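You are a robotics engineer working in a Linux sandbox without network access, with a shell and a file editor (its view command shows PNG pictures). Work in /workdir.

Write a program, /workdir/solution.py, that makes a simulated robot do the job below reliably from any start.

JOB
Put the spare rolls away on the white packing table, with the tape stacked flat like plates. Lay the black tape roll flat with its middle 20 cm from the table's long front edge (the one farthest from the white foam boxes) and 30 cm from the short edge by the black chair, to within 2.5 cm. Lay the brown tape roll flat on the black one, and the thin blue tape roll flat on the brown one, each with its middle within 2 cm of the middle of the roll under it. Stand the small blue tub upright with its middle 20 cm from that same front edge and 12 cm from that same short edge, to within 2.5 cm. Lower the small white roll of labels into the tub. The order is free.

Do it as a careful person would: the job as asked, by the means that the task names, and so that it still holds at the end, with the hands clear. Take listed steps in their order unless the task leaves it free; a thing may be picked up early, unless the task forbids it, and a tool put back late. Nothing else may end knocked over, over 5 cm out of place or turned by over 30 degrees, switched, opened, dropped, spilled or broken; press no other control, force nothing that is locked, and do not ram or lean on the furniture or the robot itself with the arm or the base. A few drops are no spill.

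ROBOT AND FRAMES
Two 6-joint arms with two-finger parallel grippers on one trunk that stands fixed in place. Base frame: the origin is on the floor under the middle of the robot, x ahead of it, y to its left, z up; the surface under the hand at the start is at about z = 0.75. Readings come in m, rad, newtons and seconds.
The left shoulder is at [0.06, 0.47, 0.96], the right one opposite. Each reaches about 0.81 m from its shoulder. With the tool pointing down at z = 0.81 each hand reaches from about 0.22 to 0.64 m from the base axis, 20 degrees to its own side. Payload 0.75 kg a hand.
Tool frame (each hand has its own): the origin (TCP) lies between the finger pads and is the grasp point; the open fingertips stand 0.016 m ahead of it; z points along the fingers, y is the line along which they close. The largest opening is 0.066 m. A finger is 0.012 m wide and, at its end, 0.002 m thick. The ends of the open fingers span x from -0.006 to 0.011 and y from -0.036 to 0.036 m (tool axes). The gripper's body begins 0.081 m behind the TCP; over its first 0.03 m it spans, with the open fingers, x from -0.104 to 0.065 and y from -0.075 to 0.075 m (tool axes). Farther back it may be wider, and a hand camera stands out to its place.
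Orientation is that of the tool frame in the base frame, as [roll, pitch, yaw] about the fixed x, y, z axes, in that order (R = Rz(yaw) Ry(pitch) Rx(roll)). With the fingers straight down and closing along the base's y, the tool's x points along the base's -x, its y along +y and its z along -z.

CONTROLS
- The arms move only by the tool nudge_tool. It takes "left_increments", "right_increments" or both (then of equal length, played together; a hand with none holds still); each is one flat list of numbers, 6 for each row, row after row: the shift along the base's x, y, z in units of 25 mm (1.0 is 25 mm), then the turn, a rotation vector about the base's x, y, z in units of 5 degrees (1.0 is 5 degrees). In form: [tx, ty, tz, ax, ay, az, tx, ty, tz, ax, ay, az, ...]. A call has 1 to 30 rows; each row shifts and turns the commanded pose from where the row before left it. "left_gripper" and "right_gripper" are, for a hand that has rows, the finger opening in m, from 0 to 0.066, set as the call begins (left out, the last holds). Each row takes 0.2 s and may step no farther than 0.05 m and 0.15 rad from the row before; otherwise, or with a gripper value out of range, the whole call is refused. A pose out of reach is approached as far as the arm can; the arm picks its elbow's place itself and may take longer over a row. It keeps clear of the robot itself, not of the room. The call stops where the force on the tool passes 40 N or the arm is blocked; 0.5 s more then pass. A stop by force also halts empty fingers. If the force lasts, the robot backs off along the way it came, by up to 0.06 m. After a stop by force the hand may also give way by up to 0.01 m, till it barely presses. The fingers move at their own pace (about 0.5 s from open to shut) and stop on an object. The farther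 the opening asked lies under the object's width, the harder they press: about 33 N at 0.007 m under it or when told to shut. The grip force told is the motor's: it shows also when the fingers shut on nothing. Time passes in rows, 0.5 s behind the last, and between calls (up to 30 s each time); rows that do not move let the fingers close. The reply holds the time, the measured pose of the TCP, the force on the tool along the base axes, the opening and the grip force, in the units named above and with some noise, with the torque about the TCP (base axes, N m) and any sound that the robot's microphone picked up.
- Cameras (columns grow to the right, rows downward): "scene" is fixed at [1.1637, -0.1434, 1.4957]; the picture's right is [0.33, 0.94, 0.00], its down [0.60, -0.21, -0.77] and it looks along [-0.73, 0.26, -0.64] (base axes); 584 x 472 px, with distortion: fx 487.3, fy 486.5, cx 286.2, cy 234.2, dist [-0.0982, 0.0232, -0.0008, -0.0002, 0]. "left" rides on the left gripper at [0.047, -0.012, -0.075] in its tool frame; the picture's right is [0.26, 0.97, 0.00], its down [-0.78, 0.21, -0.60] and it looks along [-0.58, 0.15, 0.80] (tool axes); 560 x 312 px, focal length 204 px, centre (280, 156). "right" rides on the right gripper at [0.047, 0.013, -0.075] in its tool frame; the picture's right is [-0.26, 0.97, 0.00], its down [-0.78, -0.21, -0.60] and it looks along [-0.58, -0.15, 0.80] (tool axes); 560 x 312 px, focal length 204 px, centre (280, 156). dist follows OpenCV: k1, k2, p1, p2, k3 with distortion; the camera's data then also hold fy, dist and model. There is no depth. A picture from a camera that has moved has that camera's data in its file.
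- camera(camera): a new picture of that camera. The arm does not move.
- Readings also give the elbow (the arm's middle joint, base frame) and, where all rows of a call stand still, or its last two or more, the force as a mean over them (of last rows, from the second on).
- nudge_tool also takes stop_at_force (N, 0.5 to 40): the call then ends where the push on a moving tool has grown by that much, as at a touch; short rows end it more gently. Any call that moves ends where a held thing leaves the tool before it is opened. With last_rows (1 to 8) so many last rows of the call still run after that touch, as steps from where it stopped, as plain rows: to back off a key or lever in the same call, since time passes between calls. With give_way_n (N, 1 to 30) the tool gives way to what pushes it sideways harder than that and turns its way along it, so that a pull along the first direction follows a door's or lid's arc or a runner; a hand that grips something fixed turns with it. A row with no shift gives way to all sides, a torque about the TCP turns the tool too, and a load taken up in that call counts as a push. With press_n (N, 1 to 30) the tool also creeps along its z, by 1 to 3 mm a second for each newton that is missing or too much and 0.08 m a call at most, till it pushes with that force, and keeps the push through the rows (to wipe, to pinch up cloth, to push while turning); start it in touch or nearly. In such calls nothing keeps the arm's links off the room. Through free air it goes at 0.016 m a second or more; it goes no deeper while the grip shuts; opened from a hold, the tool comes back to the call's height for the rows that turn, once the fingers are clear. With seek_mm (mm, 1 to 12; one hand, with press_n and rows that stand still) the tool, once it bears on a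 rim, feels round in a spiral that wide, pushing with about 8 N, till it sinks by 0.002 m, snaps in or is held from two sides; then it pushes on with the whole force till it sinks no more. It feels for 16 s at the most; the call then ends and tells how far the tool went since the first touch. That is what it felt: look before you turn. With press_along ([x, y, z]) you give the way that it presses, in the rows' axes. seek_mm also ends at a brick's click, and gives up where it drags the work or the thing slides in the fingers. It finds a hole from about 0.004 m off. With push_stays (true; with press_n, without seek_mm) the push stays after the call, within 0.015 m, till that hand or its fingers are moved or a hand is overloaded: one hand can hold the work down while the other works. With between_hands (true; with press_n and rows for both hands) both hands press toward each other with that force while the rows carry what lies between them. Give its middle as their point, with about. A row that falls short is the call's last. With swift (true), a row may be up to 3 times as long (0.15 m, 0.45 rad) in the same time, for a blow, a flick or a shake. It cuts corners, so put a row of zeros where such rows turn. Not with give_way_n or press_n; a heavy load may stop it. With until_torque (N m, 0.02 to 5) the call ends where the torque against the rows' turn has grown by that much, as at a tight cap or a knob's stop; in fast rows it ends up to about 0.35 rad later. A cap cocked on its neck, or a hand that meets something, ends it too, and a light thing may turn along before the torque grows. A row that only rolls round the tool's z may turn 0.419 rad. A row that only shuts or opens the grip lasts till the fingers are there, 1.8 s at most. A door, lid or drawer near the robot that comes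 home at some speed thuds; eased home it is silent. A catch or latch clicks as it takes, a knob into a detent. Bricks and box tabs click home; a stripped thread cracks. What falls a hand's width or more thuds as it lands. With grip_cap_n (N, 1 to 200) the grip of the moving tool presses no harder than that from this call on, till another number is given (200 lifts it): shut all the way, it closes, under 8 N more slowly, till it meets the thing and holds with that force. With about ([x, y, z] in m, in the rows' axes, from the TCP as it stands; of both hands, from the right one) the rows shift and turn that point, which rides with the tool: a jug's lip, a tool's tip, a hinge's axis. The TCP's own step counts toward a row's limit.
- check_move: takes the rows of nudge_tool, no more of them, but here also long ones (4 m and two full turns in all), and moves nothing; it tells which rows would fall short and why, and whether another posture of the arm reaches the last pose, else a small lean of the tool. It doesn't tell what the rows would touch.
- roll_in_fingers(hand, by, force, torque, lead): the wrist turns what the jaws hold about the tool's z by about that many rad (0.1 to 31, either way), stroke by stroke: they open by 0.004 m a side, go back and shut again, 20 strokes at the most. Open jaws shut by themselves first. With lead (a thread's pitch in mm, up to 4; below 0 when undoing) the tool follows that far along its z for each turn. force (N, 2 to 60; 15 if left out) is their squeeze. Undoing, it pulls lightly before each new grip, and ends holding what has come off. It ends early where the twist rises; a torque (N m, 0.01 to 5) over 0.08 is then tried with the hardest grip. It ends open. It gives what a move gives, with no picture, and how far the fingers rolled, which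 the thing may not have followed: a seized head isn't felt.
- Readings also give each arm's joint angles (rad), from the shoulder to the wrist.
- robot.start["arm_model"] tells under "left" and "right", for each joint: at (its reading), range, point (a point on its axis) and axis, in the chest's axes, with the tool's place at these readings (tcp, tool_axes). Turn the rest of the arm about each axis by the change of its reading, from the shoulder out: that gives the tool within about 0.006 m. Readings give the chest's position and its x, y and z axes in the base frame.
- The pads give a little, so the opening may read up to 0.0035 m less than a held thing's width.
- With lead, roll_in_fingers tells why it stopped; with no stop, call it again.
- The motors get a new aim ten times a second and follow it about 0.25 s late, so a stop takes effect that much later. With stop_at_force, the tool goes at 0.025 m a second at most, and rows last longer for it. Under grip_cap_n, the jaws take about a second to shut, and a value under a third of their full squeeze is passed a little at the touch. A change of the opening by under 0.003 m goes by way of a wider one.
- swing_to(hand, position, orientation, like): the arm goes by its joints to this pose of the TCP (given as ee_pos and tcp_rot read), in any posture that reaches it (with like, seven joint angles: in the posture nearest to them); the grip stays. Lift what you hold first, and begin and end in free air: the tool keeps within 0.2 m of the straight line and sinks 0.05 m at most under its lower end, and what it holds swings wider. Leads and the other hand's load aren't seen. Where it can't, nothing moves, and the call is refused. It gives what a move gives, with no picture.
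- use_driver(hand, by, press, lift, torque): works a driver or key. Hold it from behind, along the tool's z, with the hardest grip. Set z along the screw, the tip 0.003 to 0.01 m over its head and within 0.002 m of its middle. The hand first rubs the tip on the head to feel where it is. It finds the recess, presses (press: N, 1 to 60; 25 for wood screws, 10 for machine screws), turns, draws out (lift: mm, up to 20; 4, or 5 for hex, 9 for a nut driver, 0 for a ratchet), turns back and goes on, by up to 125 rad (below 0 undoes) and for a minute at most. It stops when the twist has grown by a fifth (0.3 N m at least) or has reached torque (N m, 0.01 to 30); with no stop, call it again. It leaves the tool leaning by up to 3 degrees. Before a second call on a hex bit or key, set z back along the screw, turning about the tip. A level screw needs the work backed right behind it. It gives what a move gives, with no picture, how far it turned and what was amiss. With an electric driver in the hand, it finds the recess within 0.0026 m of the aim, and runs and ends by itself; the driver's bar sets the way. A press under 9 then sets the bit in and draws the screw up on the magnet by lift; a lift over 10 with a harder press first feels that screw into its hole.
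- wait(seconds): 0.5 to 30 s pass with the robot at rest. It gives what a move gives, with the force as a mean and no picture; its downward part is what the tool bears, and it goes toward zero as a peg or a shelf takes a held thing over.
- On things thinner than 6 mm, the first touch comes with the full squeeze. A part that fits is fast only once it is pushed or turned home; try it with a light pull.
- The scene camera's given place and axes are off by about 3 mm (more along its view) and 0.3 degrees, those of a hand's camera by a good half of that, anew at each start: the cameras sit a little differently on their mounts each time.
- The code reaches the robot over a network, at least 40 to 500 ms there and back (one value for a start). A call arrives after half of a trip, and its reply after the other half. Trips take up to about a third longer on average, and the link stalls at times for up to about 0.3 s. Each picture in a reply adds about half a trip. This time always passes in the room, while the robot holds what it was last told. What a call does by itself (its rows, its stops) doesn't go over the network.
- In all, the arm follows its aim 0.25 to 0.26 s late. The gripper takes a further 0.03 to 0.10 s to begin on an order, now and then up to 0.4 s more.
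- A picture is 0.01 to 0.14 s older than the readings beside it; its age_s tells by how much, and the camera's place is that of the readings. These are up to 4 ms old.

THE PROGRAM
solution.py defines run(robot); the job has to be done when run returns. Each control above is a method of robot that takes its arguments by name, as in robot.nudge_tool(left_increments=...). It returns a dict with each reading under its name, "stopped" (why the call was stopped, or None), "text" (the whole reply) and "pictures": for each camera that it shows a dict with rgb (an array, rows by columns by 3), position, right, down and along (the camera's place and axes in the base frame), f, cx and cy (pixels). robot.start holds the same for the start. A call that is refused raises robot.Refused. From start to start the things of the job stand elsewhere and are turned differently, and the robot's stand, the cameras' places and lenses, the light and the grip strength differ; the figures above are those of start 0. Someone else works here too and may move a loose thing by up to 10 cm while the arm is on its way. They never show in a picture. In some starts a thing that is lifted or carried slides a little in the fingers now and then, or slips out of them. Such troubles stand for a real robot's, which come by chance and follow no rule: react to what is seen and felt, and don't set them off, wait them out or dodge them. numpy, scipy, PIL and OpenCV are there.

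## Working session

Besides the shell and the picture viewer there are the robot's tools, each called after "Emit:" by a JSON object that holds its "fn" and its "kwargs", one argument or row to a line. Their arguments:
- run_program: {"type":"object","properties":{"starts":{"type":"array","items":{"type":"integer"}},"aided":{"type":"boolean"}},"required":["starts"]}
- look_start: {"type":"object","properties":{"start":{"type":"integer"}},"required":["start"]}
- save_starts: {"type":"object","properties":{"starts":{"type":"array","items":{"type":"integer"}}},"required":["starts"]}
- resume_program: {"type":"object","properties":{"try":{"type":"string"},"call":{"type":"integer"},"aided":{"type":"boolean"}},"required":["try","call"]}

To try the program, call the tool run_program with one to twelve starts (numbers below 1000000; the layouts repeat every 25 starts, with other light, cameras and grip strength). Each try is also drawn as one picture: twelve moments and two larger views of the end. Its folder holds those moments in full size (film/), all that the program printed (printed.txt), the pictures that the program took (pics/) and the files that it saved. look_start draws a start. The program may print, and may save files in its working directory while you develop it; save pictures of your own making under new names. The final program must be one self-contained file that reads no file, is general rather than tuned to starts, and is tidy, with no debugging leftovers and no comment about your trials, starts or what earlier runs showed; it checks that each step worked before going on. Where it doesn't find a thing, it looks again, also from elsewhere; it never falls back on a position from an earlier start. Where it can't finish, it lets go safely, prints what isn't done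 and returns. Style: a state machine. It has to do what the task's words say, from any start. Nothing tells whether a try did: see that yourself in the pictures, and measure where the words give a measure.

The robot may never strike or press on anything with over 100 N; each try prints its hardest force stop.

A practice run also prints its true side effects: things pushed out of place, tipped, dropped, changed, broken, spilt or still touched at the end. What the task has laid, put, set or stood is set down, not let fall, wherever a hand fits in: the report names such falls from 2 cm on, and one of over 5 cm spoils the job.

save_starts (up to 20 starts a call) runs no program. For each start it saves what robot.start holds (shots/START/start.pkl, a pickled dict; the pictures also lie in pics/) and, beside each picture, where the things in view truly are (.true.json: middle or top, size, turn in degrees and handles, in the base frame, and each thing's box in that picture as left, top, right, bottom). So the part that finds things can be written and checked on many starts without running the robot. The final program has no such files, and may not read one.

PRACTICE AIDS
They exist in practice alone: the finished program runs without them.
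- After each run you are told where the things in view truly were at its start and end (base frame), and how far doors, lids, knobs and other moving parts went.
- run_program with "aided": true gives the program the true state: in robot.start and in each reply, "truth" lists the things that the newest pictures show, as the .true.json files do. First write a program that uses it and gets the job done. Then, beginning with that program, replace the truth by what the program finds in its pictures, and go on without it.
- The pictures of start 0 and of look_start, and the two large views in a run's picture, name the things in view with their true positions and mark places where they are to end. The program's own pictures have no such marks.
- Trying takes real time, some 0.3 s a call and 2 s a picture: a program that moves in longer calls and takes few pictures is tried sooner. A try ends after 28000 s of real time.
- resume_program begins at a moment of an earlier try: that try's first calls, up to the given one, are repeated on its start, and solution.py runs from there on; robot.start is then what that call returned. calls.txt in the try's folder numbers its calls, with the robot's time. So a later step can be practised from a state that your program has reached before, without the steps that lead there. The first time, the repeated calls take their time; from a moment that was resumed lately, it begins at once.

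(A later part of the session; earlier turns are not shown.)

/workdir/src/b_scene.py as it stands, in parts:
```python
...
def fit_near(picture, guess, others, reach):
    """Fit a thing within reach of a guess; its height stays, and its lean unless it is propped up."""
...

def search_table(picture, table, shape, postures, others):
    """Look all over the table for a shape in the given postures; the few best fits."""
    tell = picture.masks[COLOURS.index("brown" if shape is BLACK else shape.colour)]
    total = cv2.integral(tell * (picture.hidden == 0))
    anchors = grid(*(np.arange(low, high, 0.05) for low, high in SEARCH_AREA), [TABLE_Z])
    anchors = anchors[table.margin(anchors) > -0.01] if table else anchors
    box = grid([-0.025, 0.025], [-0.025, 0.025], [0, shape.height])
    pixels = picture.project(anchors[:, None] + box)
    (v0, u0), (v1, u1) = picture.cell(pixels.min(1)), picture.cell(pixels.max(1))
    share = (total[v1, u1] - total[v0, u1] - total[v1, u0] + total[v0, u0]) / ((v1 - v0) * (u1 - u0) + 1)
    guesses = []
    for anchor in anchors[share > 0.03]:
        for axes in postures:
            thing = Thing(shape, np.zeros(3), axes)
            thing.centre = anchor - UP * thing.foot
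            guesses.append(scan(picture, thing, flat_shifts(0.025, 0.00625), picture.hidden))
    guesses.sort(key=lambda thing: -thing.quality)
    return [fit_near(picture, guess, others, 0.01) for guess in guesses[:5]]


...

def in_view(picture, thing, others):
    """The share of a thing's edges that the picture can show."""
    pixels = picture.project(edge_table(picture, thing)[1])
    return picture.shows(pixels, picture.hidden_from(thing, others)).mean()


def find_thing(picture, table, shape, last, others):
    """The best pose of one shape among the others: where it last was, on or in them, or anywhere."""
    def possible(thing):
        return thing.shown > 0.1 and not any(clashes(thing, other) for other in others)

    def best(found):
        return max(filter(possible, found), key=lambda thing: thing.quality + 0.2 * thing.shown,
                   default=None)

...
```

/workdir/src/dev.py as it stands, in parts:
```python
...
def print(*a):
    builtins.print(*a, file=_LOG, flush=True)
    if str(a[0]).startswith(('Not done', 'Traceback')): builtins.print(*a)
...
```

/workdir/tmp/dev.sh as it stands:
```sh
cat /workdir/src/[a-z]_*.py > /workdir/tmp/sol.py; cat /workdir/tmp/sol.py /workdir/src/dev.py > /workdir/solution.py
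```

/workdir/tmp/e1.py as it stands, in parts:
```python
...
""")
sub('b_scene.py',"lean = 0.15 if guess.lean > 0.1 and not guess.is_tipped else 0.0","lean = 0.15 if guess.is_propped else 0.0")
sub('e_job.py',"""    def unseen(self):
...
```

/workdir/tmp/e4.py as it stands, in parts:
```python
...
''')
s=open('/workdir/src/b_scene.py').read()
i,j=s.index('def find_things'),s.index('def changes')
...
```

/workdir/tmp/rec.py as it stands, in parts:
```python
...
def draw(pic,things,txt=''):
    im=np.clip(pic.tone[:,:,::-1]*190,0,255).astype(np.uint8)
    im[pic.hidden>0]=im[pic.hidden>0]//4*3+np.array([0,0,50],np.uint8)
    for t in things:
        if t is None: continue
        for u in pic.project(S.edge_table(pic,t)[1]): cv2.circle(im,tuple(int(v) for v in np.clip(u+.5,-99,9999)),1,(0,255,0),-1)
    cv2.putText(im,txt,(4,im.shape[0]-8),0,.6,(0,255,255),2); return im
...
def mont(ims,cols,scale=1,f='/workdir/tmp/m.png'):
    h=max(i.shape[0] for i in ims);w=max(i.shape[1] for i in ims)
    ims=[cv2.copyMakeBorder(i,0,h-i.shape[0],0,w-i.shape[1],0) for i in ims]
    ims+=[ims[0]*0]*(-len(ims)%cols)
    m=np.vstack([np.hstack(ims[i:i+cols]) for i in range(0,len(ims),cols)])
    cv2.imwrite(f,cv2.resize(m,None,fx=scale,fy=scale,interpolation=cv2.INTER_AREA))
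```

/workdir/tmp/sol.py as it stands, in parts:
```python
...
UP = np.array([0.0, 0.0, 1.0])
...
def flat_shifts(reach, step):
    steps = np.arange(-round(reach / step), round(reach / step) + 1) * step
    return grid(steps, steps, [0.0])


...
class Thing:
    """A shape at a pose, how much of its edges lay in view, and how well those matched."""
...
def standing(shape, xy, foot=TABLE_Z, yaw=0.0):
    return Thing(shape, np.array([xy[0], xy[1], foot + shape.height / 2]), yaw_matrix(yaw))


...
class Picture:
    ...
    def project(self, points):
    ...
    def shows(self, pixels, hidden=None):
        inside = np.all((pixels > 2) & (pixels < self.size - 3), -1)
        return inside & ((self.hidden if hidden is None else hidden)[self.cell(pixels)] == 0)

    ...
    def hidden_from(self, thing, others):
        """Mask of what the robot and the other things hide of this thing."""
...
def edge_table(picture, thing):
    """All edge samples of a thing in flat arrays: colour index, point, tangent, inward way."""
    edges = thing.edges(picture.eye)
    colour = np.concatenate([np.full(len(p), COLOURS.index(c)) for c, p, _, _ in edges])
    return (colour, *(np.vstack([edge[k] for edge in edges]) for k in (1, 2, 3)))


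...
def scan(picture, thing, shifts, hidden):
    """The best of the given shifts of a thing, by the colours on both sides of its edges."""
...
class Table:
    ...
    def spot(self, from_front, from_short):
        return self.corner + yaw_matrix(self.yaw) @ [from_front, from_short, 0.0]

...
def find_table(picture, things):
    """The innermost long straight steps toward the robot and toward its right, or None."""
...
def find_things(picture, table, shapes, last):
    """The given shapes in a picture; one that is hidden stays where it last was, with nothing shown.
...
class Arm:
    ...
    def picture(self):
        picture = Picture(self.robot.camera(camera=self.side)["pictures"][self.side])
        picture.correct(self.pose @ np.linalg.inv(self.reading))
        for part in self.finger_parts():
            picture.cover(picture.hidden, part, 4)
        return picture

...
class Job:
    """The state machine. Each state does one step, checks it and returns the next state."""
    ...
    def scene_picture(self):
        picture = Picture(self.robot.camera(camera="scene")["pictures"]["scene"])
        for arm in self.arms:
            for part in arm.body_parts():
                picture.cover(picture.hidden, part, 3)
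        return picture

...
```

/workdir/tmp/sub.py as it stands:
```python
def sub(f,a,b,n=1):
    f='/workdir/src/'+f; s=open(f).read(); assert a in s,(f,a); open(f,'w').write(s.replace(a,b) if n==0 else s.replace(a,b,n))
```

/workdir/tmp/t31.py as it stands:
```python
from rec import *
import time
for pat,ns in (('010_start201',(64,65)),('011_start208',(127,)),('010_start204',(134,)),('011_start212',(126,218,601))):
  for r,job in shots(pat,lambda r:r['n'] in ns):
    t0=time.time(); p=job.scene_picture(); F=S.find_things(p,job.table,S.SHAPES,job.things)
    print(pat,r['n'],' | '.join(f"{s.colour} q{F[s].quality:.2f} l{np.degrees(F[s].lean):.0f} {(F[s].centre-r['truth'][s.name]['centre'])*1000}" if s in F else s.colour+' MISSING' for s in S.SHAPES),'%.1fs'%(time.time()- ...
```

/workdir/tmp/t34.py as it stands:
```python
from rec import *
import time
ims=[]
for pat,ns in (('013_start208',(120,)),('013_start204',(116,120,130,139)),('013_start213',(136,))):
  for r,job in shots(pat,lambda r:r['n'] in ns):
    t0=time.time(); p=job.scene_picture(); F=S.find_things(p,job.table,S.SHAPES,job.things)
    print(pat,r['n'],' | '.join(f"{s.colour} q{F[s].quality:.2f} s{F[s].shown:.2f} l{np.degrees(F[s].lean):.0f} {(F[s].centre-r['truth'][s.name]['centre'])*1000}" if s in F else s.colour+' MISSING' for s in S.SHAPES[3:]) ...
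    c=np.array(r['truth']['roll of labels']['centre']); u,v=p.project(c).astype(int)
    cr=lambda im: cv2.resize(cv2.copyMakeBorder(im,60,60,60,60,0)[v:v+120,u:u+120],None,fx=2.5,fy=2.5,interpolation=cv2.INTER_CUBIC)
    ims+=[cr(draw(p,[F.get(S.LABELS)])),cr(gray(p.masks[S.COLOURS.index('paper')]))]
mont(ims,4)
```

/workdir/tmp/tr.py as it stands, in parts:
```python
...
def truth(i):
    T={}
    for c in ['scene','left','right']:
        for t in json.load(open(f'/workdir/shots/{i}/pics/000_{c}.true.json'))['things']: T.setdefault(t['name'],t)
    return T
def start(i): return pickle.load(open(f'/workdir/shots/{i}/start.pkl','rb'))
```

View /workdir/tmp/m.png

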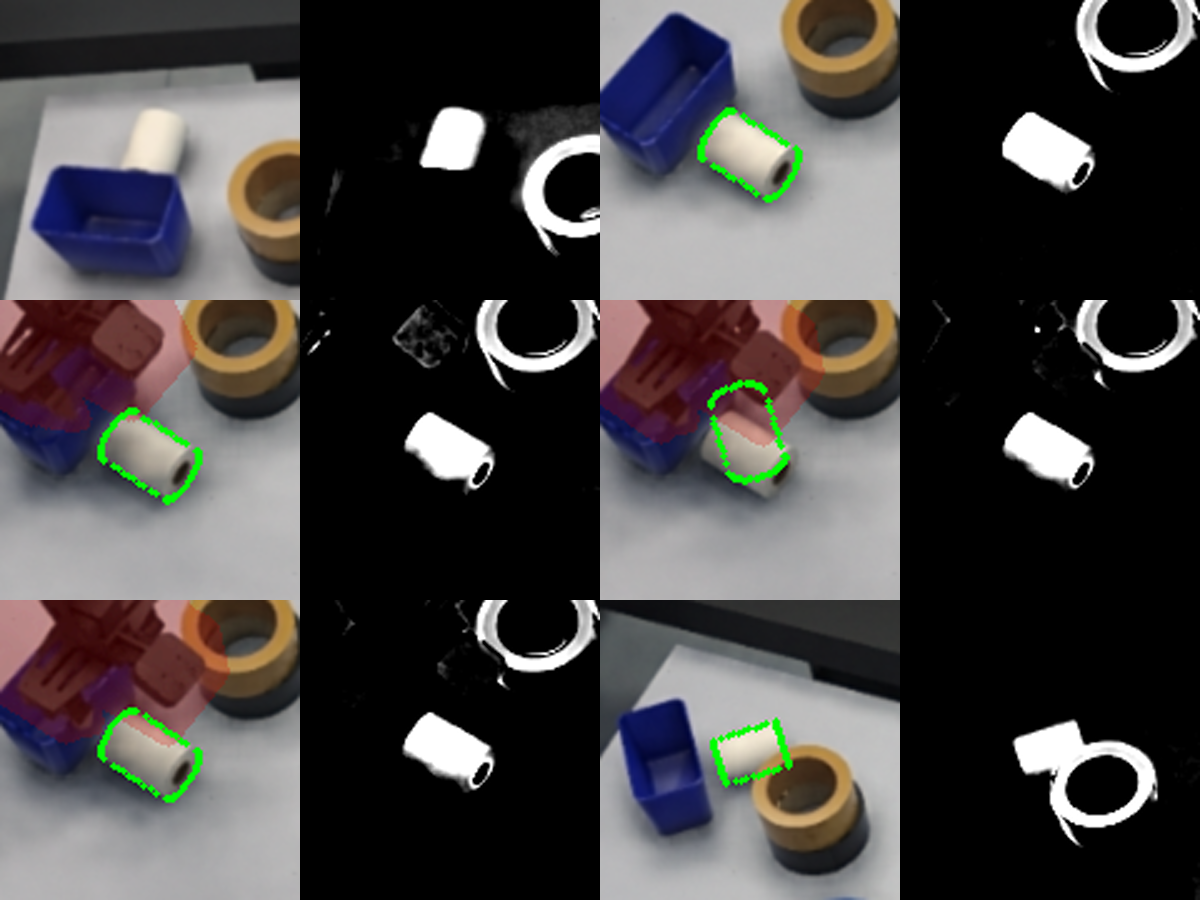

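```bash
cd /workdir/tmp; cp sol.py sol_before.py; cat > e2.py <<'E'
from sub import sub
sub('b_scene.py',"""    for anchor in anchors[share > 0.03]:
        for axes in postures:
            thing = Thing(shape, np.zeros(3), axes)
            thing.centre = anchor - UP * thing.foot
            guesses.append(scan(picture, thing, flat_shifts(0.025, 0.00625), picture.hidden))
    guesses.sort(key=lambda thing: -thing.quality)
    return [fit_near(picture, guess, others, 0.01) for guess in guesses[:5]]
""","""    for anchor in anchors[share > 0.03]:
        hidden = picture.hidden_from(standing(shape, anchor), others)
        rested = [Thing(shape, anchor - UP * Thing(shape, np.zeros(3), axes).foot, axes) for axes in postures]
        fits = [scan(picture, thing, flat_shifts(0.025, 0.00625), hidden) for thing in rested]
        guesses += best_first(fits)[:2]
    guesses = [guess for guess in best_first(guesses)[:30] if in_view(picture, guess, others) > 0.35]
    return [fit_near(picture, guess, others, 0.01) for guess in guesses[:8]]
""")
sub('b_scene.py',"""def search_table(""","""def in_view(picture, thing, others):
    \"\"\"The share of a thing's edges that the picture can show.\"\"\"
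    pixels = picture.project(edge_table(picture, thing)[1])
    return picture.shows(pixels, picture.hidden_from(thing, others)).mean()


def best_first(things):
    return sorted(things, key=lambda thing: -thing.quality)


def search_table(""")
s=open('/workdir/src/b_scene.py').read()
blk='''def in_view(picture, thing, others):
    """The share of a thing's edges that the picture can show."""
    pixels = picture.project(edge_table(picture, thing)[1])
    return picture.shows(pixels, picture.hidden_from(thing, others)).mean()


def find_thing('''
assert blk in s; open('/workdir/src/b_scene.py','w').write(s.replace(blk,'def find_thing('))
E
python e2.py; sh dev.sh; python t34.py | cut -c1-130; python t31.py; ls; cat t19.py
```

```text
013_start208 120 navy q0.88 s1.00 l0 [ 1.7  1.4 -0. ] | paper q0.71 s0.57 l90 [ 1.4  0.8 -0. ] 5.2s {'name': 'label roll', 'centre
013_start204 116 navy q0.91 s1.00 l0 [ 1.  -3.2 -0. ] | paper q0.68 s1.00 l90 [ 0.4 -3.1 -0. ] 2.7s {'name': 'label roll', 'centre
013_start204 120 navy q0.83 s0.36 l0 [-3.  -3.5 -0. ] | paper q0.45 s0.88 l90 [ 1.3 -3.7 -0. ] 2.3s {'name': 'label roll', 'centre
013_start204 130 navy q0.83 s0.39 l0 [-3.2 -3.6 -0. ] | paper q0.46 s0.54 l90 [-24.2   0.   -0. ] 4.1s {'name': 'label roll', 'cen
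013_start204 139 navy q0.82 s0.39 l0 [-3.2 -3.6 -0. ] | paper q0.44 s0.76 l90 [ 0.5 -3.1 -0. ] 2.0s {'name': 'label roll', 'centre
013_start213 136 navy q0.94 s1.00 l0 [-3.6 -4.1 -0. ] | paper q0.78 s0.71 l90 [ 0.7 -2.2 -0. ] 3.0s {'name': 'label roll', 'centre
010_start201 64 black q0.69 l0 [ 6.9 -0.7 -0. ] | brown q0.84 l41 [ 2.9 -0.1 -4.6] | blue q0.91 l0 [ 5.4 -1.8  0.5] | navy q0.79 l0 [ 5.5 -0.6 -0. ] | paper q0.88 l0 [ 7.5 -0.2 -0. ] 6.5s
010_start201 65 black q0.69 l0 [ 6.8 -0.7 -0. ] | brown q0.79 l57 [11.   3.2  2.9] | blue q0.91 l0 [ 5.4 -1.8  0.5] | navy q0.80 l0 [ 5.5 -0.5 -0. ] | paper q0.89 l0 [ 7.5 -0.2 -0. ] 8.1s
011_start208 127 black q0.92 l0 [-0.1  1.  -0. ] | brown q0.84 l0 [ 0.8  0.3 -0. ] | blue q0.92 l0 [-0.2  0.3  0.5] | navy q0.85 l0 [ 2.   1.4 -0. ] | paper q0.67 l90 [ 0.6  0.7 -0. ] 4.9s
010_start204 134 black q0.90 l0 [-0.5 -4.5 -0. ] | brown q0.88 l0 [ 0.3 -3.2 -0. ] | blue q0.90 l0 [-0.4 -3.6  0.5] | navy q0.93 l0 [ 0.1 -3.5 -0. ] | paper q0.77 l90 [-0.1 -2.7 -0. ] 2.3s
011_start212 126 black q0.83 l0 [ 2.8 -3.1 -0. ] | brown q0.67 l46 [ 2.6 -5.9  2. ] | blue q0.89 l0 [ 0.6 -3.6  0.5] | navy q0.81 l0 [ 3.9 -4.  -0. ] | paper q0.93 l0 [ 2.6 -5.  -0. ] 9.9s
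011_start212 218 black q0.79 l0 [ 2.2 -3.2 -0. ] | brown q0.66 l37 [ 2.3 -4.1  0.3] | blue q0.87 l0 [ 0.6 -3.6  0.5] | navy q0.73 l0 [ 3.5 -2.6 -0. ] | paper q0.90 l0 [ 2.9 -4.  -0. ] 3.2s
011_start212 601 black q0.92 l0 [ 4.3 -3.4 -0. ] | brown q0.87 l0 [12.8  0.2 -0. ] | blue q0.96 l0 [ 2.  -3.4  0.5] | navy q0.77 l0 [ 4.8 -3.4 -0. ] | paper q0.96 l0 [ 2.7 -2.6  0. ] 0.2s
a.txt
b.txt
brief.sh
build.sh
cal.pkl
col.py
dev.sh
e1.py
e2.py
e3.py
e4.py
e5.py
fitj.py
fitj2.py
found.pkl
fr.py
hd.py
kin.py
m.png
m1.png
m2.png
mont.py
old
rec.py
rect.py
sol.py
sol_before.py
states.sh
sub.py
t1.py
t10.py
t11.py
t12.py
t13.py
t14.py
t15.py
t16.py
t17.py
t18.py
t19.py
t2.py
t20.py
t21.py
t22.py
t23.py
t24.py
t25.py
t26.py
t27.py
t28.py
t29.py
t3.py
t30.py
t31.py
t32.py
t33.py
t34.py
t4.py
t5.py
t6.py
t7.py
t8.py
t9.py
tr.py
vt.py
# scene-camera errors relative to the rings' common error, survey shots
from rec import *
import sys,collections
E=collections.defaultdict(list)
for r,job in shots(sys.argv[1],lambda r:r['cam']=='scene' and r['state']=='survey' and r['things']):
    p=job.scene_picture(); F=S.find_things(p,job.table,S.SHAPES,job.things)
    d={s:(t.centre-r['truth'][s.name]['centre'])*1000 for s,t in F.items()}
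    m=np.median([d[s] for s in d if s is not S.TUB],0)
    for s in S.SHAPES:
        if s not in F: print('missing',r['run'],r['n'],s.name)
        else: E[s.colour].append((np.linalg.norm(d[s]-m),F[s].quality,F[s].shown))
        if s in F and np.linalg.norm(d[s]-m)>6: print(r['run'],r['n'],s.name,d[s]-m,round(F[s].quality,2))
for k,a in E.items():
    a=np.array(a); print(k,len(a),'err med/90/max',np.percentile(a[:,0],[50,90,100]),'q min/10/med',np.percentile(a[:,1],[0,10,50]).round(2).tolist(),'shown min',a[:,2].min().round(2))
```

Emit:
{"fn": "save_starts", "kwargs": {
  "starts": [40,41,42,43,44,45,46,47,48,49,50,51,52,53,54,55,56,57,58,59]
}}

```text
shots/40: start.pkl, pics/000_scene.true.json, pics/000_right.true.json, pics/000_left.true.json
shots/41: start.pkl, pics/000_scene.true.json, pics/000_right.true.json, pics/000_left.true.json
shots/42: start.pkl, pics/000_scene.true.json, pics/000_right.true.json, pics/000_left.true.json
shots/43: start.pkl, pics/000_scene.true.json, pics/000_right.true.json, pics/000_left.true.json
shots/44: start.pkl, pics/000_scene.true.json, pics/000_right.true.json, pics/000_left.true.json
shots/45: start.pkl, pics/000_scene.true.json, pics/000_right.true.json, pics/000_left.true.json
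shots/46: start.pkl, pics/000_scene.true.json, pics/000_right.true.json, pics/000_left.true.json
shots/47: start.pkl, pics/000_scene.true.json, pics/000_right.true.json, pics/000_left.true.json
shots/48: start.pkl, pics/000_scene.true.json, pics/000_right.true.json, pics/000_left.true.json
shots/49: start.pkl, pics/000_scene.true.json, pics/000_right.true.json, pics/000_left.true.json
shots/50: start.pkl, pics/000_scene.true.json, pics/000_right.true.json, pics/000_left.true.json
shots/51: start.pkl, pics/000_scene.true.json, pics/000_right.true.json, pics/000_left.true.json
shots/52: start.pkl, pics/000_scene.true.json, pics/000_right.true.json, pics/000_left.true.json
shots/53: start.pkl, pics/000_scene.true.json, pics/000_right.true.json, pics/000_left.true.json
shots/54: start.pkl, pics/000_scene.true.json, pics/000_right.true.json, pics/000_left.true.json
shots/55: start.pkl, pics/000_scene.true.json, pics/000_right.true.json, pics/000_left.true.json
shots/56: start.pkl, pics/000_scene.true.json, pics/000_right.true.json, pics/000_left.true.json
shots/57: start.pkl, pics/000_scene.true.json, pics/000_right.true.json, pics/000_left.true.json
shots/58: start.pkl, pics/000_scene.true.json, pics/000_right.true.json, pics/000_left.true.json
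shots/59: start.pkl, pics/000_scene.true.json, pics/000_right.true.json, pics/000_left.true.json
```

```bash
cd /workdir/tmp; cat tr.py; ls ../shots | tr '\n' ' '; grep -l find_table t*.py
```

```text
import json,pickle,numpy as np
def truth(i):
    T={}
    for c in ['scene','left','right']:
        for t in json.load(open(f'/workdir/shots/{i}/pics/000_{c}.true.json'))['things']: T.setdefault(t['name'],t)
    return T
def start(i): return pickle.load(open(f'/workdir/shots/{i}/start.pkl','rb'))
0 1 10 11 12 13 14 15 16 17 18 19 2 20 21 22 23 24 25 26 27 28 29 3 30 31 32 4 40 41 42 43 44 45 46 47 48 49 5 50 51 52 53 54 55 56 57 58 59 6 7 8 9 t11.py
t16.py
t4.py
t8.py
```

Emit:
{"fn": "save_starts", "kwargs": {
  "starts": [60,61,62,63,64,65,66,67,68,69,70,71,72,73,74,75,76,77,78,79]
}}

```text
shots/60: start.pkl, pics/000_scene.true.json, pics/000_right.true.json, pics/000_left.true.json
shots/61: start.pkl, pics/000_scene.true.json, pics/000_right.true.json, pics/000_left.true.json
shots/62: start.pkl, pics/000_scene.true.json, pics/000_right.true.json, pics/000_left.true.json
shots/63: start.pkl, pics/000_scene.true.json, pics/000_right.true.json, pics/000_left.true.json
shots/64: start.pkl, pics/000_scene.true.json, pics/000_right.true.json, pics/000_left.true.json
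shots/65: start.pkl, pics/000_scene.true.json, pics/000_right.true.json, pics/000_left.true.json
shots/66: start.pkl, pics/000_scene.true.json, pics/000_right.true.json, pics/000_left.true.json
shots/67: start.pkl, pics/000_scene.true.json, pics/000_right.true.json, pics/000_left.true.json
shots/68: start.pkl, pics/000_scene.true.json, pics/000_right.true.json, pics/000_left.true.json
shots/69: start.pkl, pics/000_scene.true.json, pics/000_right.true.json, pics/000_left.true.json
shots/70: start.pkl, pics/000_scene.true.json, pics/000_right.true.json, pics/000_left.true.json
shots/71: start.pkl, pics/000_scene.true.json, pics/000_right.true.json, pics/000_left.true.json
shots/72: start.pkl, pics/000_scene.true.json, pics/000_right.true.json, pics/000_left.true.json
shots/73: start.pkl, pics/000_scene.true.json, pics/000_right.true.json, pics/000_left.true.json
shots/74: start.pkl, pics/000_scene.true.json, pics/000_right.true.json, pics/000_left.true.json
shots/75: start.pkl, pics/000_scene.true.json, pics/000_right.true.json, pics/000_left.true.json
shots/76: start.pkl, pics/000_scene.true.json, pics/000_right.true.json, pics/000_left.true.json
shots/77: start.pkl, pics/000_scene.true.json, pics/000_right.true.json, pics/000_left.true.json
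shots/78: start.pkl, pics/000_scene.true.json, pics/000_right.true.json, pics/000_left.true.json
shots/79: start.pkl, pics/000_scene.true.json, pics/000_right.true.json, pics/000_left.true.json
```

Emit:
{"fn": "save_starts", "kwargs": {
  "starts": [80,81,82,83,84,85,86,87,88,89,90,91,92,93,94,95,96,97,98,99]
}}

```text
shots/80: start.pkl, pics/000_scene.true.json, pics/000_right.true.json, pics/000_left.true.json
shots/81: start.pkl, pics/000_scene.true.json, pics/000_right.true.json, pics/000_left.true.json
shots/82: start.pkl, pics/000_scene.true.json, pics/000_right.true.json, pics/000_left.true.json
shots/83: start.pkl, pics/000_scene.true.json, pics/000_right.true.json, pics/000_left.true.json
shots/84: start.pkl, pics/000_scene.true.json, pics/000_right.true.json, pics/000_left.true.json
shots/85: start.pkl, pics/000_scene.true.json, pics/000_right.true.json, pics/000_left.true.json
shots/86: start.pkl, pics/000_scene.true.json, pics/000_right.true.json, pics/000_left.true.json
shots/87: start.pkl, pics/000_scene.true.json, pics/000_right.true.json, pics/000_left.true.json
shots/88: start.pkl, pics/000_scene.true.json, pics/000_right.true.json, pics/000_left.true.json
shots/89: start.pkl, pics/000_scene.true.json, pics/000_right.true.json, pics/000_left.true.json
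shots/90: start.pkl, pics/000_scene.true.json, pics/000_right.true.json, pics/000_left.true.json
shots/91: start.pkl, pics/000_scene.true.json, pics/000_right.true.json, pics/000_left.true.json
shots/92: start.pkl, pics/000_scene.true.json, pics/000_right.true.json, pics/000_left.true.json
shots/93: start.pkl, pics/000_scene.true.json, pics/000_right.true.json, pics/000_left.true.json
shots/94: start.pkl, pics/000_scene.true.json, pics/000_right.true.json, pics/000_left.true.json
shots/95: start.pkl, pics/000_scene.true.json, pics/000_right.true.json, pics/000_left.true.json
shots/96: start.pkl, pics/000_scene.true.json, pics/000_right.true.json, pics/000_left.true.json
shots/97: start.pkl, pics/000_scene.true.json, pics/000_right.true.json, pics/000_left.true.json
shots/98: start.pkl, pics/000_scene.true.json, pics/000_right.true.json, pics/000_left.true.json
shots/99: start.pkl, pics/000_scene.true.json, pics/000_right.true.json, pics/000_left.true.json
```

```bash
cd /workdir/tmp; cat > t35.py <<'E'
# first look on all saved starts
import sys,time,os,numpy as np
import sol as S
from tr import *
np.set_printoptions(suppress=True,linewidth=200,precision=1)
N={'duct tape': S.BLACK, 'packing tape roll': S.BROWN, 'masking tape': S.BLUE, 'blue tub': S.TUB, 'label roll': S.LABELS}
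class R:
    def __init__(s,st): s.start=st
    def camera(s,camera): return s.start
ids=sorted(int(d) for d in os.listdir('/workdir/shots'))[int(sys.argv[1])::2]
for i in ids:
    T=truth(i); job=S.Job(R(start(i))); t0=time.time()
    p=job.scene_picture(); F=S.find_things(p,None,S.SHAPES,{}); tb=S.find_table(p,F.values())
    d={s:(F[s].centre-T[n]['centre'])*1000 for n,s in N.items() if s in F and n in T}
    m=np.median(list(d.values()),0)
    st=T.get('front packing table strip'); 
    te=(tb.spot(.2,.3)[:2]-(np.array(st['top'][:2])+[.065,-.307]))*1000 if tb and st else None
    print(i,'common',m[:2],'table',te,tb and round(np.degrees(tb.yaw),1),' '.join((f"{s.colour} {np.linalg.norm(d[s]-m):.0f} q{F[s].quality:.2f} s{F[s].shown:.1f}"+('!!!' if np.linalg.norm(d[s]-m)>7 or F[s].quality<.6 else '')) if s in d else s.colour+' MISSING' for s in S.SHAPES),'%.0fs'%(time.time()-t0),flush=True)
E
python t35.py 0 > a.txt & python t35.py 1 > b.txt; wait; sort -n a.txt b.txt | awk '{print}' | sed 's/ s1.0//g' | cut -c1-170
```

```text
0 common [-5.3 11.4] table [-3.  10.2] 0.1 black 2 q0.93 brown 1 q0.85 blue 1 q0.94 navy 4 q0.84 paper 1 q0.81 6s
1 common [ 0.1 -1. ] table [ 7.9 -1.1] 0.1 black 0 q0.82 s0.7 brown 1 q0.76 s0.5 blue 1 q0.92 navy 0 q0.91 paper 0 q0.86 5s
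2 common [-6.  -1.2] table [-0.9 -1. ] -0.1 black 0 q0.88 brown 0 q0.93 s0.8 blue 1 q0.88 navy 1 q0.72 paper 0 q0.96 5s
3 common [ 0.7 -7.6] table [ 6.  -7.1] -0.1 black 0 q0.90 brown 0 q0.94 blue 1 q0.89 s0.9 navy 0 q0.75 paper 0 q0.89 6s
4 common [-5.6  8.5] table [ 2.  10.6] 0.1 black 1 q0.85 brown 1 q0.84 s0.9 blue 1 q0.93 navy 1 q0.91 paper 0 q0.84 6s
5 common [-0.8  5.7] table [5.2 6.5] 0.1 black 0 q0.94 brown 1 q0.89 blue 1 q0.94 navy 2 q0.87 paper 0 q0.80 4s
6 common [ 2.1 -8.8] table [ 8.7 -8.1] 0.1 black 1 q0.92 brown 1 q0.91 s0.7 blue 1 q0.93 navy 1 q0.84 paper 1 q0.93 6s
7 common [ 2.7 -4.2] table [ 9.9 -9. ] 0.0 black 1 q0.91 brown 2 q0.89 blue 1 q0.93 navy 4 q0.94 paper 1 q0.96 6s
8 common [ 7.3 -1. ] table [14.7 -0.7] -0.2 black 1 q0.78 s0.8 brown 1 q0.86 blue 1 q0.83 s0.9 navy 1 q0.93 paper 0 q0.82 s0.8 4s
9 common [1.4 0.6] table [1.3 7.6] -0.4 black 1 q0.94 brown 1 q0.92 s0.9 blue 2 q0.90 navy 10 q0.92 s0.8!!! paper 1 q0.85 5s
10 common [2.  5.9] table [11.2  8.2] 0.2 black 0 q0.95 brown 3 q0.92 s0.9 blue 1 q0.89 navy 2 q0.97 paper 2 q0.82 5s
11 common [1.7 1.8] table [6.9 0.8] -0.1 black 0 q0.89 brown 1 q0.92 blue 1 q0.91 navy 2 q0.77 paper 1 q0.86 4s
12 common [-11.8   0.9] table [-7.6  0.8] 0.1 black 1 q0.95 brown 1 q0.95 blue 1 q0.92 navy 2 q0.81 paper 1 q0.89 4s
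13 common [-1.9  0.1] table [ 4.6 -0.4] 0.6 black 1 q0.93 brown 2 q0.81 blue 2 q0.86 s0.9 navy 2 q0.80 paper 1 q0.88 4s
14 common [9.4 1. ] table [16.5  1.4] 0.0 black 1 q0.90 brown 0 q0.95 blue 1 q0.93 navy 0 q0.84 paper 0 q0.89 4s
15 common [-1.3 -6.8] table [ 3.9 -6.2] -0.1 black 0 q0.90 brown 1 q0.84 blue 1 q0.94 navy 2 q0.94 paper 0 q0.92 5s
16 common [6.7 3.7] table [11.6  2.9] -0.1 black 0 q0.89 s0.7 brown 0 q0.86 s0.5 blue 1 q0.91 navy 1 q0.88 paper 1 q0.86 4s
17 common [ -9.8 -20.8] table [ -5.2 -22.6] 0.1 black 3 q0.89 brown 3 q0.87 blue 6 q0.93 navy 4 q0.97 paper 1 q0.96 5s
18 common [ 4.6 -5.9] table [ 9.8 -6.3] -0.4 black 1 q0.89 brown 0 q0.88 blue 1 q0.86 navy 4 q0.77 paper 0 q0.87 4s
19 common [ 1.6 -0.6] table [ 6.6 -0.9] -0.1 black 1 q0.94 brown 2 q0.85 s0.6 blue 1 q0.89 navy 2 q0.97 paper 1 q0.91 5s
20 common [ 0.7 -0. ] table [7.2 1.5] 0.2 black 1 q0.89 brown 1 q0.93 blue 2 q0.93 navy 0 q0.76 paper 0 q0.89 4s
21 common [1.3 0.9] table [ 6.2 -0.8] 0.2 black 2 q0.88 brown 1 q0.85 blue 2 q0.92 s0.9 navy 1 q0.75 paper 1 q0.90 4s
22 common [0.5 2.1] table [5.8 1.4] -0.4 black 1 q0.88 brown 1 q0.78 s0.7 blue 2 q0.93 navy 1 q0.96 paper 0 q0.91 3s
23 common [-3.5 -7.9] table [ 3.  -9.7] 0.0 black 2 q0.95 brown 1 q0.94 s0.9 blue 3 q0.89 navy 5 q0.96 paper 1 q0.77 5s
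24 common [-2.1 -9.5] table [ 5.6 -9.2] 0.0 black 0 q0.89 brown 1 q0.86 blue 1 q0.90 navy 1 q0.76 paper 1 q0.96 3s
25 common [5.5 3.3] table [11.8  2.4] 0.0 black 0 q0.88 brown 0 q0.84 s0.9 blue 2 q0.94 navy 0 q0.89 paper 0 q0.84 4s
26 common [3.6 7.2] table [11.3  9.4] -0.1 black 1 q0.87 brown 2 q0.95 blue 3 q0.93 navy 3 q0.67 paper 1 q0.93 s0.9 4s
27 common [ 1.  -7.8] table [ 8.2 -6.8] -0.2 black 1 q0.91 brown 0 q0.96 blue 1 q0.92 navy 1 q0.92 paper 0 q0.89 4s
28 common [ 2.8 -2.9] table [ 8.7 -1.6] -0.2 black 1 q0.95 brown 1 q0.95 blue 1 q0.92 s0.9 navy 2 q0.79 paper 1 q0.87 4s
29 common [ 6.8 -3.7] table [13.5 -5. ] 0.2 black 1 q0.86 brown 1 q0.79 s0.4 blue 1 q0.90 navy 4 q0.97 paper 0 q0.90 4s
30 common [-2.4 -2.6] table [ 6.2 -3.3] 0.2 black 0 q0.90 brown 1 q0.85 blue 1 q0.90 navy 2 q0.85 paper 0 q0.96 4s
31 common [1.3 8.5] table [9.  9.4] 0.1 black 1 q0.88 brown 1 q0.93 blue 2 q0.92 navy 2 q0.86 paper 0 q0.92 4s
32 common [1.9 4.5] table [ 6.7 -0.1] -0.2 black 2 q0.93 brown 2 q0.93 blue 3 q0.90 navy 4 q0.81 paper 1 q0.90 4s
40 common [ 6.7 -9.7] table [14.7 -6.5] 0.0 black 3 q0.92 brown 1 q0.91 blue 3 q0.89 navy 3 q0.85 paper 2 q0.87 4s
41 common [1.2 3.1] table [6.9 4.2] 0.0 black 0 q0.90 brown 1 q0.94 blue 1 q0.86 navy 1 q0.76 paper 1 q0.92 s0.9 4s
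42 common [-1.2 -4.7] table [ 3.9 -4.5] 0.4 black 1 q0.90 brown 2 q0.93 blue 2 q0.94 navy 4 q0.89 paper 1 q0.76 3s
43 common [-0.1 -6.3] table [ 5.1 -5.4] 0.1 black 1 q0.88 brown 1 q0.84 s0.9 blue 3 q0.87 navy 2 q0.97 paper 0 q0.78 5s
44 common [ 9.1 -3.7] table [15.3 -0.9] -0.1 black 2 q0.92 brown 1 q0.94 blue 3 q0.91 navy 2 q0.73 paper 0 q0.80 4s
45 common [4.1 7.9] table [12.3  9. ] 0.2 black 1 q0.84 brown 1 q0.93 blue 2 q0.91 navy 0 q0.82 paper 0 q0.94 4s
46 common [-1.7  5.2] table [4.7 8.7] 0.0 black 2 q0.87 brown 1 q0.83 blue 2 q0.93 navy 3 q0.76 paper 1 q0.89 7s
47 common [3.  2.7] table [9.3 0.3] 0.1 black 1 q0.93 brown 1 q0.94 blue 1 q0.92 navy 2 q0.77 paper 1 q0.86 4s
48 common [-1.  0.] table [4.2 3.7] -0.1 black 0 q0.86 brown 1 q0.89 s0.9 blue 1 q0.91 navy 3 q0.97 paper 1 q0.92 4s
49 common [-10.3   7.9] table [ 2.1 12.9] 0.4 black 1 q0.95 brown 0 q0.91 s0.9 blue 2 q0.87 navy 2 q0.85 paper 2 q0.84 5s
50 common [4.6 1. ] table [9.2 0.4] -0.4 black 0 q0.90 brown 1 q0.84 s0.4 blue 1 q0.92 navy 3 q0.85 paper 1 q0.82 3s
51 common [ 0.8 -6.4] table [ 9.8 -6.6] 0.2 black 0 q0.90 brown 0 q0.89 blue 1 q0.90 navy 1 q0.83 paper 0 q0.94 4s
52 common [ 1.8 -4.4] table [ 5.9 -2.2] -0.1 black 0 q0.86 brown 571 q0.51!!! blue 1 q0.88 navy 3 q0.97 paper 0 q0.96 19s
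53 common [-0.8  4.7] table None None black 0 q0.93 brown 1 q0.90 blue 1 q0.94 navy 1 q0.94 s0.5 paper 1 q0.92 3s
54 common [2.8 7.9] table [10.9  6.8] 0.2 black 1 q0.91 brown 0 q0.85 blue 1 q0.90 navy 2 q0.76 paper 1 q0.94 3s
55 common [-6.1 -0.6] table [ 0.8 -0.4] -0.1 black 1 q0.85 brown 2 q0.93 blue 1 q0.86 navy 1 q0.87 paper 1 q0.96 3s
56 common [3.6 7.8] table [12.5 11.3] 0.5 black 2 q0.87 brown 2 q0.88 blue 2 q0.94 navy 1 q0.92 paper 1 q0.96 4s
57 common [-3.4  3. ] table [4.1 4.1] 0.4 black 1 q0.87 brown 0 q0.94 blue 1 q0.93 navy 2 q0.93 paper 1 q0.95 4s
58 common [ 2.7 -7.6] table [11.5 -6.4] -0.1 black 1 q0.78 brown 1 q0.84 blue 1 q0.90 navy 0 q0.87 paper 1 q0.87 3s
59 common [ 3.2 13. ] table [11.1 15.6] 0.1 black 2 q0.81 brown 2 q0.85 s0.8 blue 2 q0.89 navy 1 q0.78 paper 1 q0.93 s0.7 5s
60 common [-0.8  2.5] table [5.7 2.8] -0.2 black 1 q0.85 brown 1 q0.89 blue 2 q0.90 navy 0 q0.90 paper 1 q0.91 4s
61 common [ 0.5 -6.2] table [ 4.5 -8. ] -0.2 black 2 q0.86 brown 3 q0.93 s0.9 blue 2 q0.92 navy 5 q0.97 paper 0 q0.91 5s
62 common [10.3  6.5] table [18.   9.1] 0.4 black 1 q0.85 brown 2 q0.94 blue 2 q0.89 navy 2 q0.82 paper 1 q0.96 4s
63 common [ 5.3 11.8] table [13.2 13.2] 0.0 black 1 q0.87 brown 2 q0.77 blue 2 q0.91 navy 1 q0.90 paper 1 q0.89 5s
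64 common [13.3 12.2] table [22.6 17.3] 0.6 black 3 q0.87 brown 4 q0.94 s0.9 blue 4 q0.93 navy 2 q0.73 paper 2 q0.96 5s
65 common [-2.7  7.7] table [8.  8.1] 0.4 black 0 q0.88 brown 1 q0.89 blue 1 q0.93 navy 0 q0.86 paper 0 q0.86 3s
66 common [ 3.  -0.5] table [9.5 0.7] 0.1 black 0 q0.90 brown 1 q0.90 blue 1 q0.93 navy 0 q0.92 paper 0 q0.86 4s
67 common [3.  7.7] table [8.7 6.7] -0.4 black 1 q0.89 brown 1 q0.95 blue 1 q0.91 navy 4 q0.83 paper 1 q0.80 3s
68 common [  1.5 -10.2] table [ 7.4 -8.7] 0.1 black 2 q0.94 brown 0 q0.92 blue 2 q0.90 navy 2 q0.77 paper 1 q0.83 4s
69 common [-4.   0.7] table None None black 1 q0.80 brown 1 q0.91 blue 2 q0.94 navy 0 q0.83 s0.9 paper 0 q0.86 4s
70 common [-4.6  3.2] table None None black 0 q0.77 brown 0 q0.88 blue 1 q0.94 navy 0 q0.92 paper 1 q0.88 4s
71 common [ 2.5 -4.5] table [ 9.1 -4. ] 0.2 black 1 q0.91 brown 1 q0.89 blue 1 q0.93 navy 1 q0.83 paper 0 q0.90 3s
72 common [-0.3  2.8] table [6.7 4. ] 0.0 black 0 q0.92 s0.8 brown 0 q0.88 blue 1 q0.93 navy 1 q0.76 paper 0 q0.92 3s
73 common [-1.2 -2.5] table [ 5.8 -1.9] 0.2 black 1 q0.93 s0.9 brown 0 q0.89 blue 1 q0.90 navy 0 q0.94 paper 1 q0.82 3s
74 common [-2.5  0.7] table [6.7 0.5] 0.4 black 0 q0.91 brown 1 q0.87 blue 1 q0.94 navy 2 q0.79 paper 0 q0.96 3s
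75 common [9.6 2.5] table [15.7  3.1] -0.1 black 1 q0.87 brown 1 q0.96 blue 1 q0.91 navy 0 q0.76 paper 0 q0.94 3s
76 common [-4.2 -3.4] table [ 3.5 -4.2] 0.2 black 0 q0.92 brown 1 q0.94 blue 1 q0.93 navy 3 q0.80 paper 1 q0.81 4s
77 common [-2.2  2.9] table [5.9 2.9] 0.2 black 0 q0.89 brown 0 q0.95 blue 1 q0.89 navy 1 q0.81 paper 1 q0.84 3s
78 common [ 4.4 -7.5] table [11.3 -6.6] -0.2 black 1 q0.95 brown 1 q0.95 blue 1 q0.88 navy 1 q0.87 paper 1 q0.91 4s
79 common [ 1.8 -0.4] table [ 9.8 -0.4] 0.0 black 0 q0.93 brown 0 q0.82 blue 1 q0.87 navy 1 q0.81 paper 0 q0.87 4s
80 common [-5.  12.8] table [ 3.1 19.6] 0.0 black 1 q0.88 brown 2 q0.73 s0.9 blue 1 q0.84 navy 2 q0.95 paper 1 q0.93 4s
81 common [-11.9  10.8] table [-0.2 16.7] 0.5 black 1 q0.93 brown 1 q0.85 s0.9 blue 3 q0.87 navy 1 q0.89 paper 1 q0.92 5s
82 common [ 5.3 -6.8] table [10.  -7.8] 0.2 black 2 q0.93 brown 1 q0.88 blue 2 q0.93 navy 3 q0.95 paper 1 q0.93 5s
83 common [-1.3 -1.2] table [ 7. -1.] 0.1 black 0 q0.79 brown 0 q0.91 s0.7 blue 1 q0.88 navy 0 q0.90 paper 558 q0.46!!! 10s
84 common [-0.7 -7.3] table [ 9.6 -7.9] 0.1 black 0 q0.82 brown 2 q0.78 blue 1 q0.90 s0.9 navy 2 q0.76 paper 1 q0.87 5s
85 common [0.4 6.6] table [4.4 6.6] 0.0 black 1 q0.89 brown 1 q0.87 blue 1 q0.93 navy 2 q0.80 paper 0 q0.77 4s
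86 common [-1.8  4.7] table [5.3 9.3] 0.1 black 1 q0.82 brown 0 q0.94 s0.9 blue 1 q0.91 navy 3 q0.92 paper 1 q0.85 4s
87 common [-0.3 -9.6] table [ 6.6 -8.4] 0.1 black 1 q0.93 brown 1 q0.94 s0.8 blue 1 q0.87 navy 0 q0.87 paper 0 q0.89 4s
88 common [-2.6  2. ] table [1.2 4.9] -0.2 black 0 q0.94 brown 1 q0.88 s0.9 blue 1 q0.92 navy 5 q0.93 s0.9 paper 0 q0.83 6s
89 common [1.  2.1] table [ 9. -0.] 0.2 black 0 q0.90 s0.9 brown 1 q0.94 blue 1 q0.92 s0.8 navy 1 q0.82 paper 0 q0.86 4s
90 common [-5.4  2.1] table None None black 1 q0.90 brown 1 q0.87 blue 1 q0.94 navy 4 q0.89 s0.5 paper 1 q0.90 4s
91 common [-7.3 -4.6] table [-0.6 -5.2] -0.1 black 1 q0.88 brown 2 q0.95 blue 1 q0.91 navy 1 q0.86 paper 1 q0.94 4s
92 common [-1.1 -2.9] table [ 4.3 -3.5] 0.0 black 0 q0.87 brown 1 q0.94 blue 1 q0.93 navy 4 q0.97 paper 0 q0.95 5s
93 common [-2.6 -3.6] table [ 3.4 -2.4] 0.2 black 1 q0.92 brown 0 q0.93 blue 2 q0.91 navy 1 q0.78 paper 0 q0.94 4s
94 common [ 0.7 -3.9] table [ 7.3 -2. ] -0.1 black 0 q0.93 brown 1 q0.92 blue 1 q0.93 navy 0 q0.77 paper 0 q0.77 4s
95 common [-0.4 -2.4] table [ 5.2 -2.7] -0.1 black 0 q0.87 brown 1 q0.95 blue 1 q0.94 navy 2 q0.68 paper 1 q0.81 4s
96 common [4.9 5.4] table [10.4  3.4] -0.2 black 0 q0.89 brown 1 q0.81 blue 2 q0.94 navy 1 q0.80 paper 1 q0.89 5s
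97 common [-3.  -0.8] table [ 3.7 -0.8] 0.2 black 0 q0.89 brown 1 q0.95 blue 1 q0.90 navy 1 q0.82 paper 0 q0.96 4s
98 common [2.9 2.1] table [8.8 2.8] -0.2 black 1 q0.87 brown 1 q0.94 blue 2 q0.90 navy 1 q0.84 paper 0 q0.88 4s
99 common [9.  1.3] table [15.1  5. ] -0.2 black 0 q0.88 brown 2 q0.86 blue 3 q0.90 navy 4 q0.66 paper 0 q0.92 s0.5 4s
```

```bash
cd /workdir/tmp; cat > t36.py <<'E'
import sys,cv2
from rec import *
from tr import *
class R:
    def __init__(s,st): s.start=st
    def camera(s,camera): return s.start
ims=[]
for i in map(int,sys.argv[1:]):
    job=S.Job(R(start(i))); p=job.scene_picture(); im=draw(p,[],str(i)); T=truth(i)
    for n in ['duct tape','packing tape roll','masking tape','blue tub','label roll']:
        u=p.project(np.array(T[n]['centre'])); cv2.circle(im,tuple(int(v) for v in u),3,(0,255,0),-1)
    st=T.get('front packing table strip')
    if st:
        c=np.array([st['top'][0]-.135,st['top'][1]-.607,.75])
        for d in ([1,0,0],[0,1,0]):
            for u in p.project(c+np.outer(np.arange(0,.9,.03),d)): cv2.circle(im,tuple(int(v) for v in u),1,(0,0,255),-1)
    ims.append(im)
mont(ims,3)
E
python t36.py 52 83 53 69 70 90
```

```text
(no output)
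```

View /workdir/tmp/m.png

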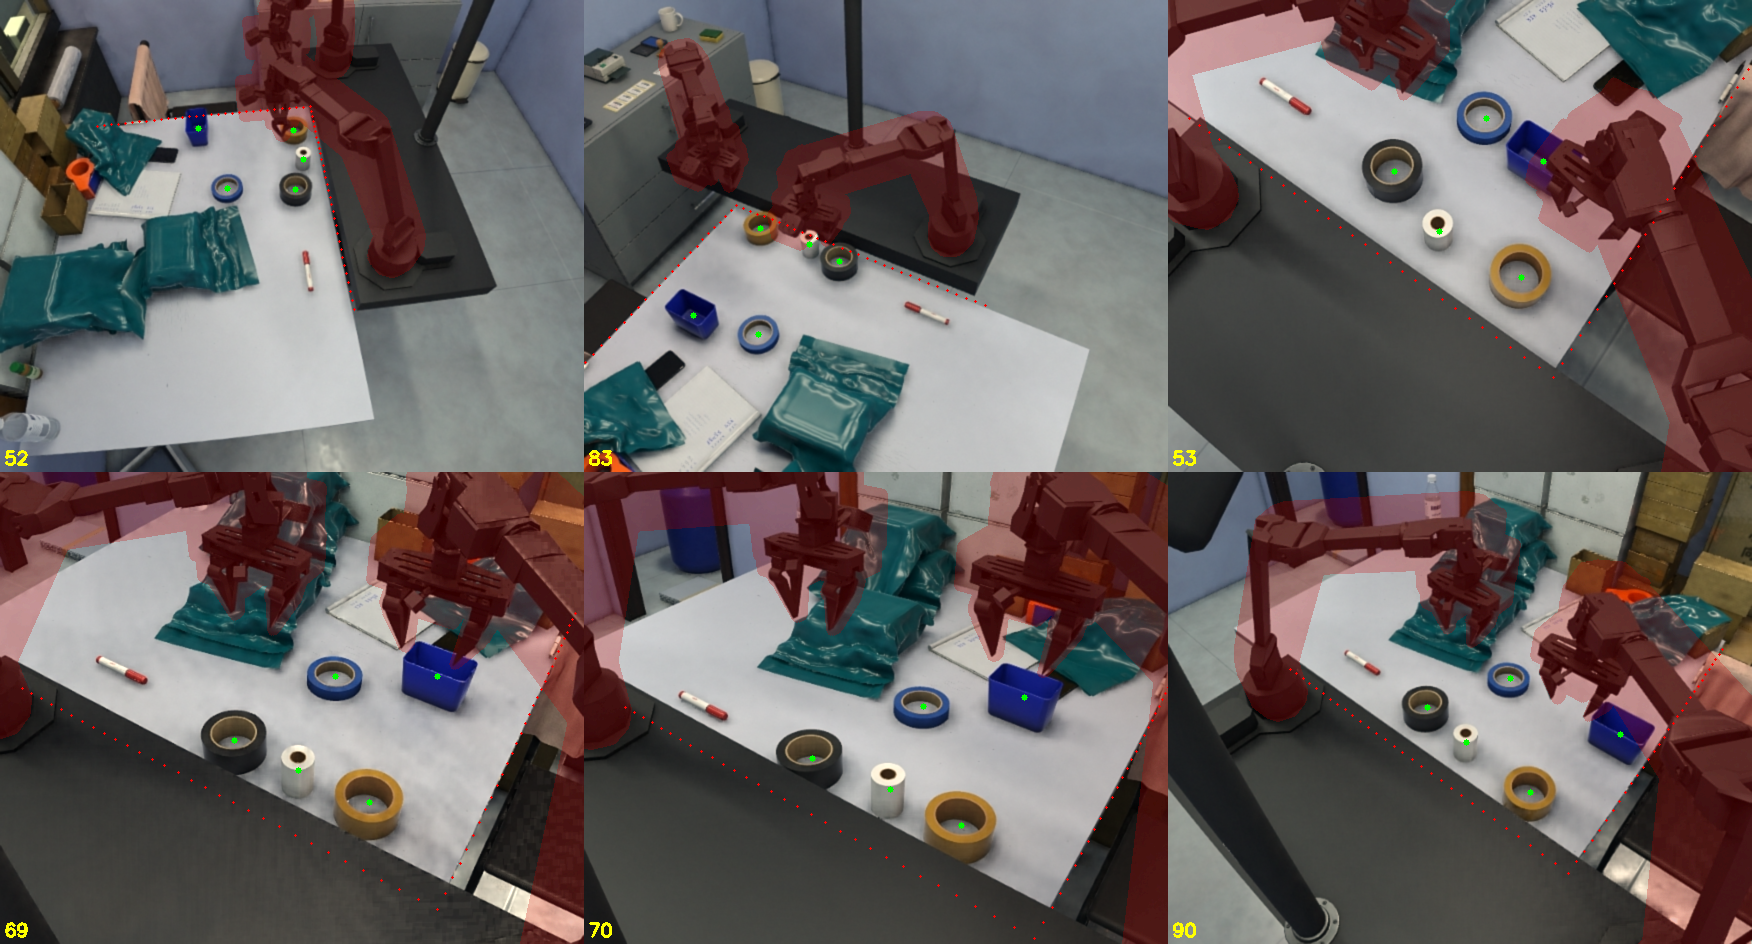

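```bash
cd /workdir/tmp
python - <<'E'
import os,numpy as np
from tr import *
np.set_printoptions(suppress=True,precision=2)
L=[]
for i in sorted(int(d) for d in os.listdir('/workdir/shots')):
    s=start(i)['pictures']['scene']; T=truth(i); st=T.get('front packing table strip')
    L.append((s['position'][0],i,np.array(s['position']),round(s['f']),st and np.round([st['top'][0]-.135,st['top'][1]-.607],3)))
for l in sorted(L,key=lambda l:l[0])[:24]: print(*l[1:])
c=np.array([l[4] for l in L if l[4] is not None]); print(c.min(0),c.max(0))
p=np.array([l[2] for l in L]); print(p.min(0),p.max(0))
E
sh dev.sh
```

```text
70 [-0.3  -0.39  1.44] 579 [ 0.18 -0.31]
69 [-0.28 -0.34  1.52] 584 [ 0.18 -0.31]
90 [-0.24 -0.33  1.6 ] 458 [ 0.18 -0.26]
53 [-0.03 -0.15  1.78] 584 [ 0.18 -0.21]
19 [0.07 1.13 1.55] 378 [ 0.18 -0.31]
10 [0.14 1.31 1.46] 384 [ 0.18 -0.21]
81 [0.23 1.33 1.52] 380 [ 0.18 -0.16]
23 [0.29 1.26 1.57] 396 [ 0.23 -0.26]
49 [0.33 1.33 1.49] 398 [ 0.18 -0.21]
9 [0.37 1.34 1.53] 392 [ 0.18 -0.16]
61 [0.42 1.33 1.52] 408 [ 0.18 -0.21]
52 [0.43 0.93 1.84] 375 [ 0.18 -0.31]
80 [0.43 1.3  1.95] 468 [ 0.18 -0.31]
43 [0.44 1.12 1.67] 372 [ 0.23 -0.26]
27 [ 0.45 -0.66  1.49] 487 [ 0.18 -0.31]
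29 [0.45 0.98 1.77] 359 [ 0.18 -0.26]
48 [0.47 1.03 1.81] 381 [ 0.23 -0.26]
88 [0.54 1.34 1.49] 422 [ 0.18 -0.16]
3 [ 0.6  -0.43  1.53] 486 [ 0.18 -0.21]
86 [0.63 1.3  1.5 ] 454 [ 0.18 -0.21]
99 [ 0.63 -0.32  1.68] 445 [ 0.18 -0.21]
28 [ 0.65 -0.47  1.45] 490 [ 0.18 -0.21]
32 [ 0.65 -0.58  1.45] 464 [ 0.18 -0.31]
22 [ 0.68 -0.15  1.8 ] 455 [ 0.18 -0.26]
[ 0.18 -0.36] [ 0.23 -0.16]
[-0.3  -0.75  1.44] [1.44 1.34 2.08]
```

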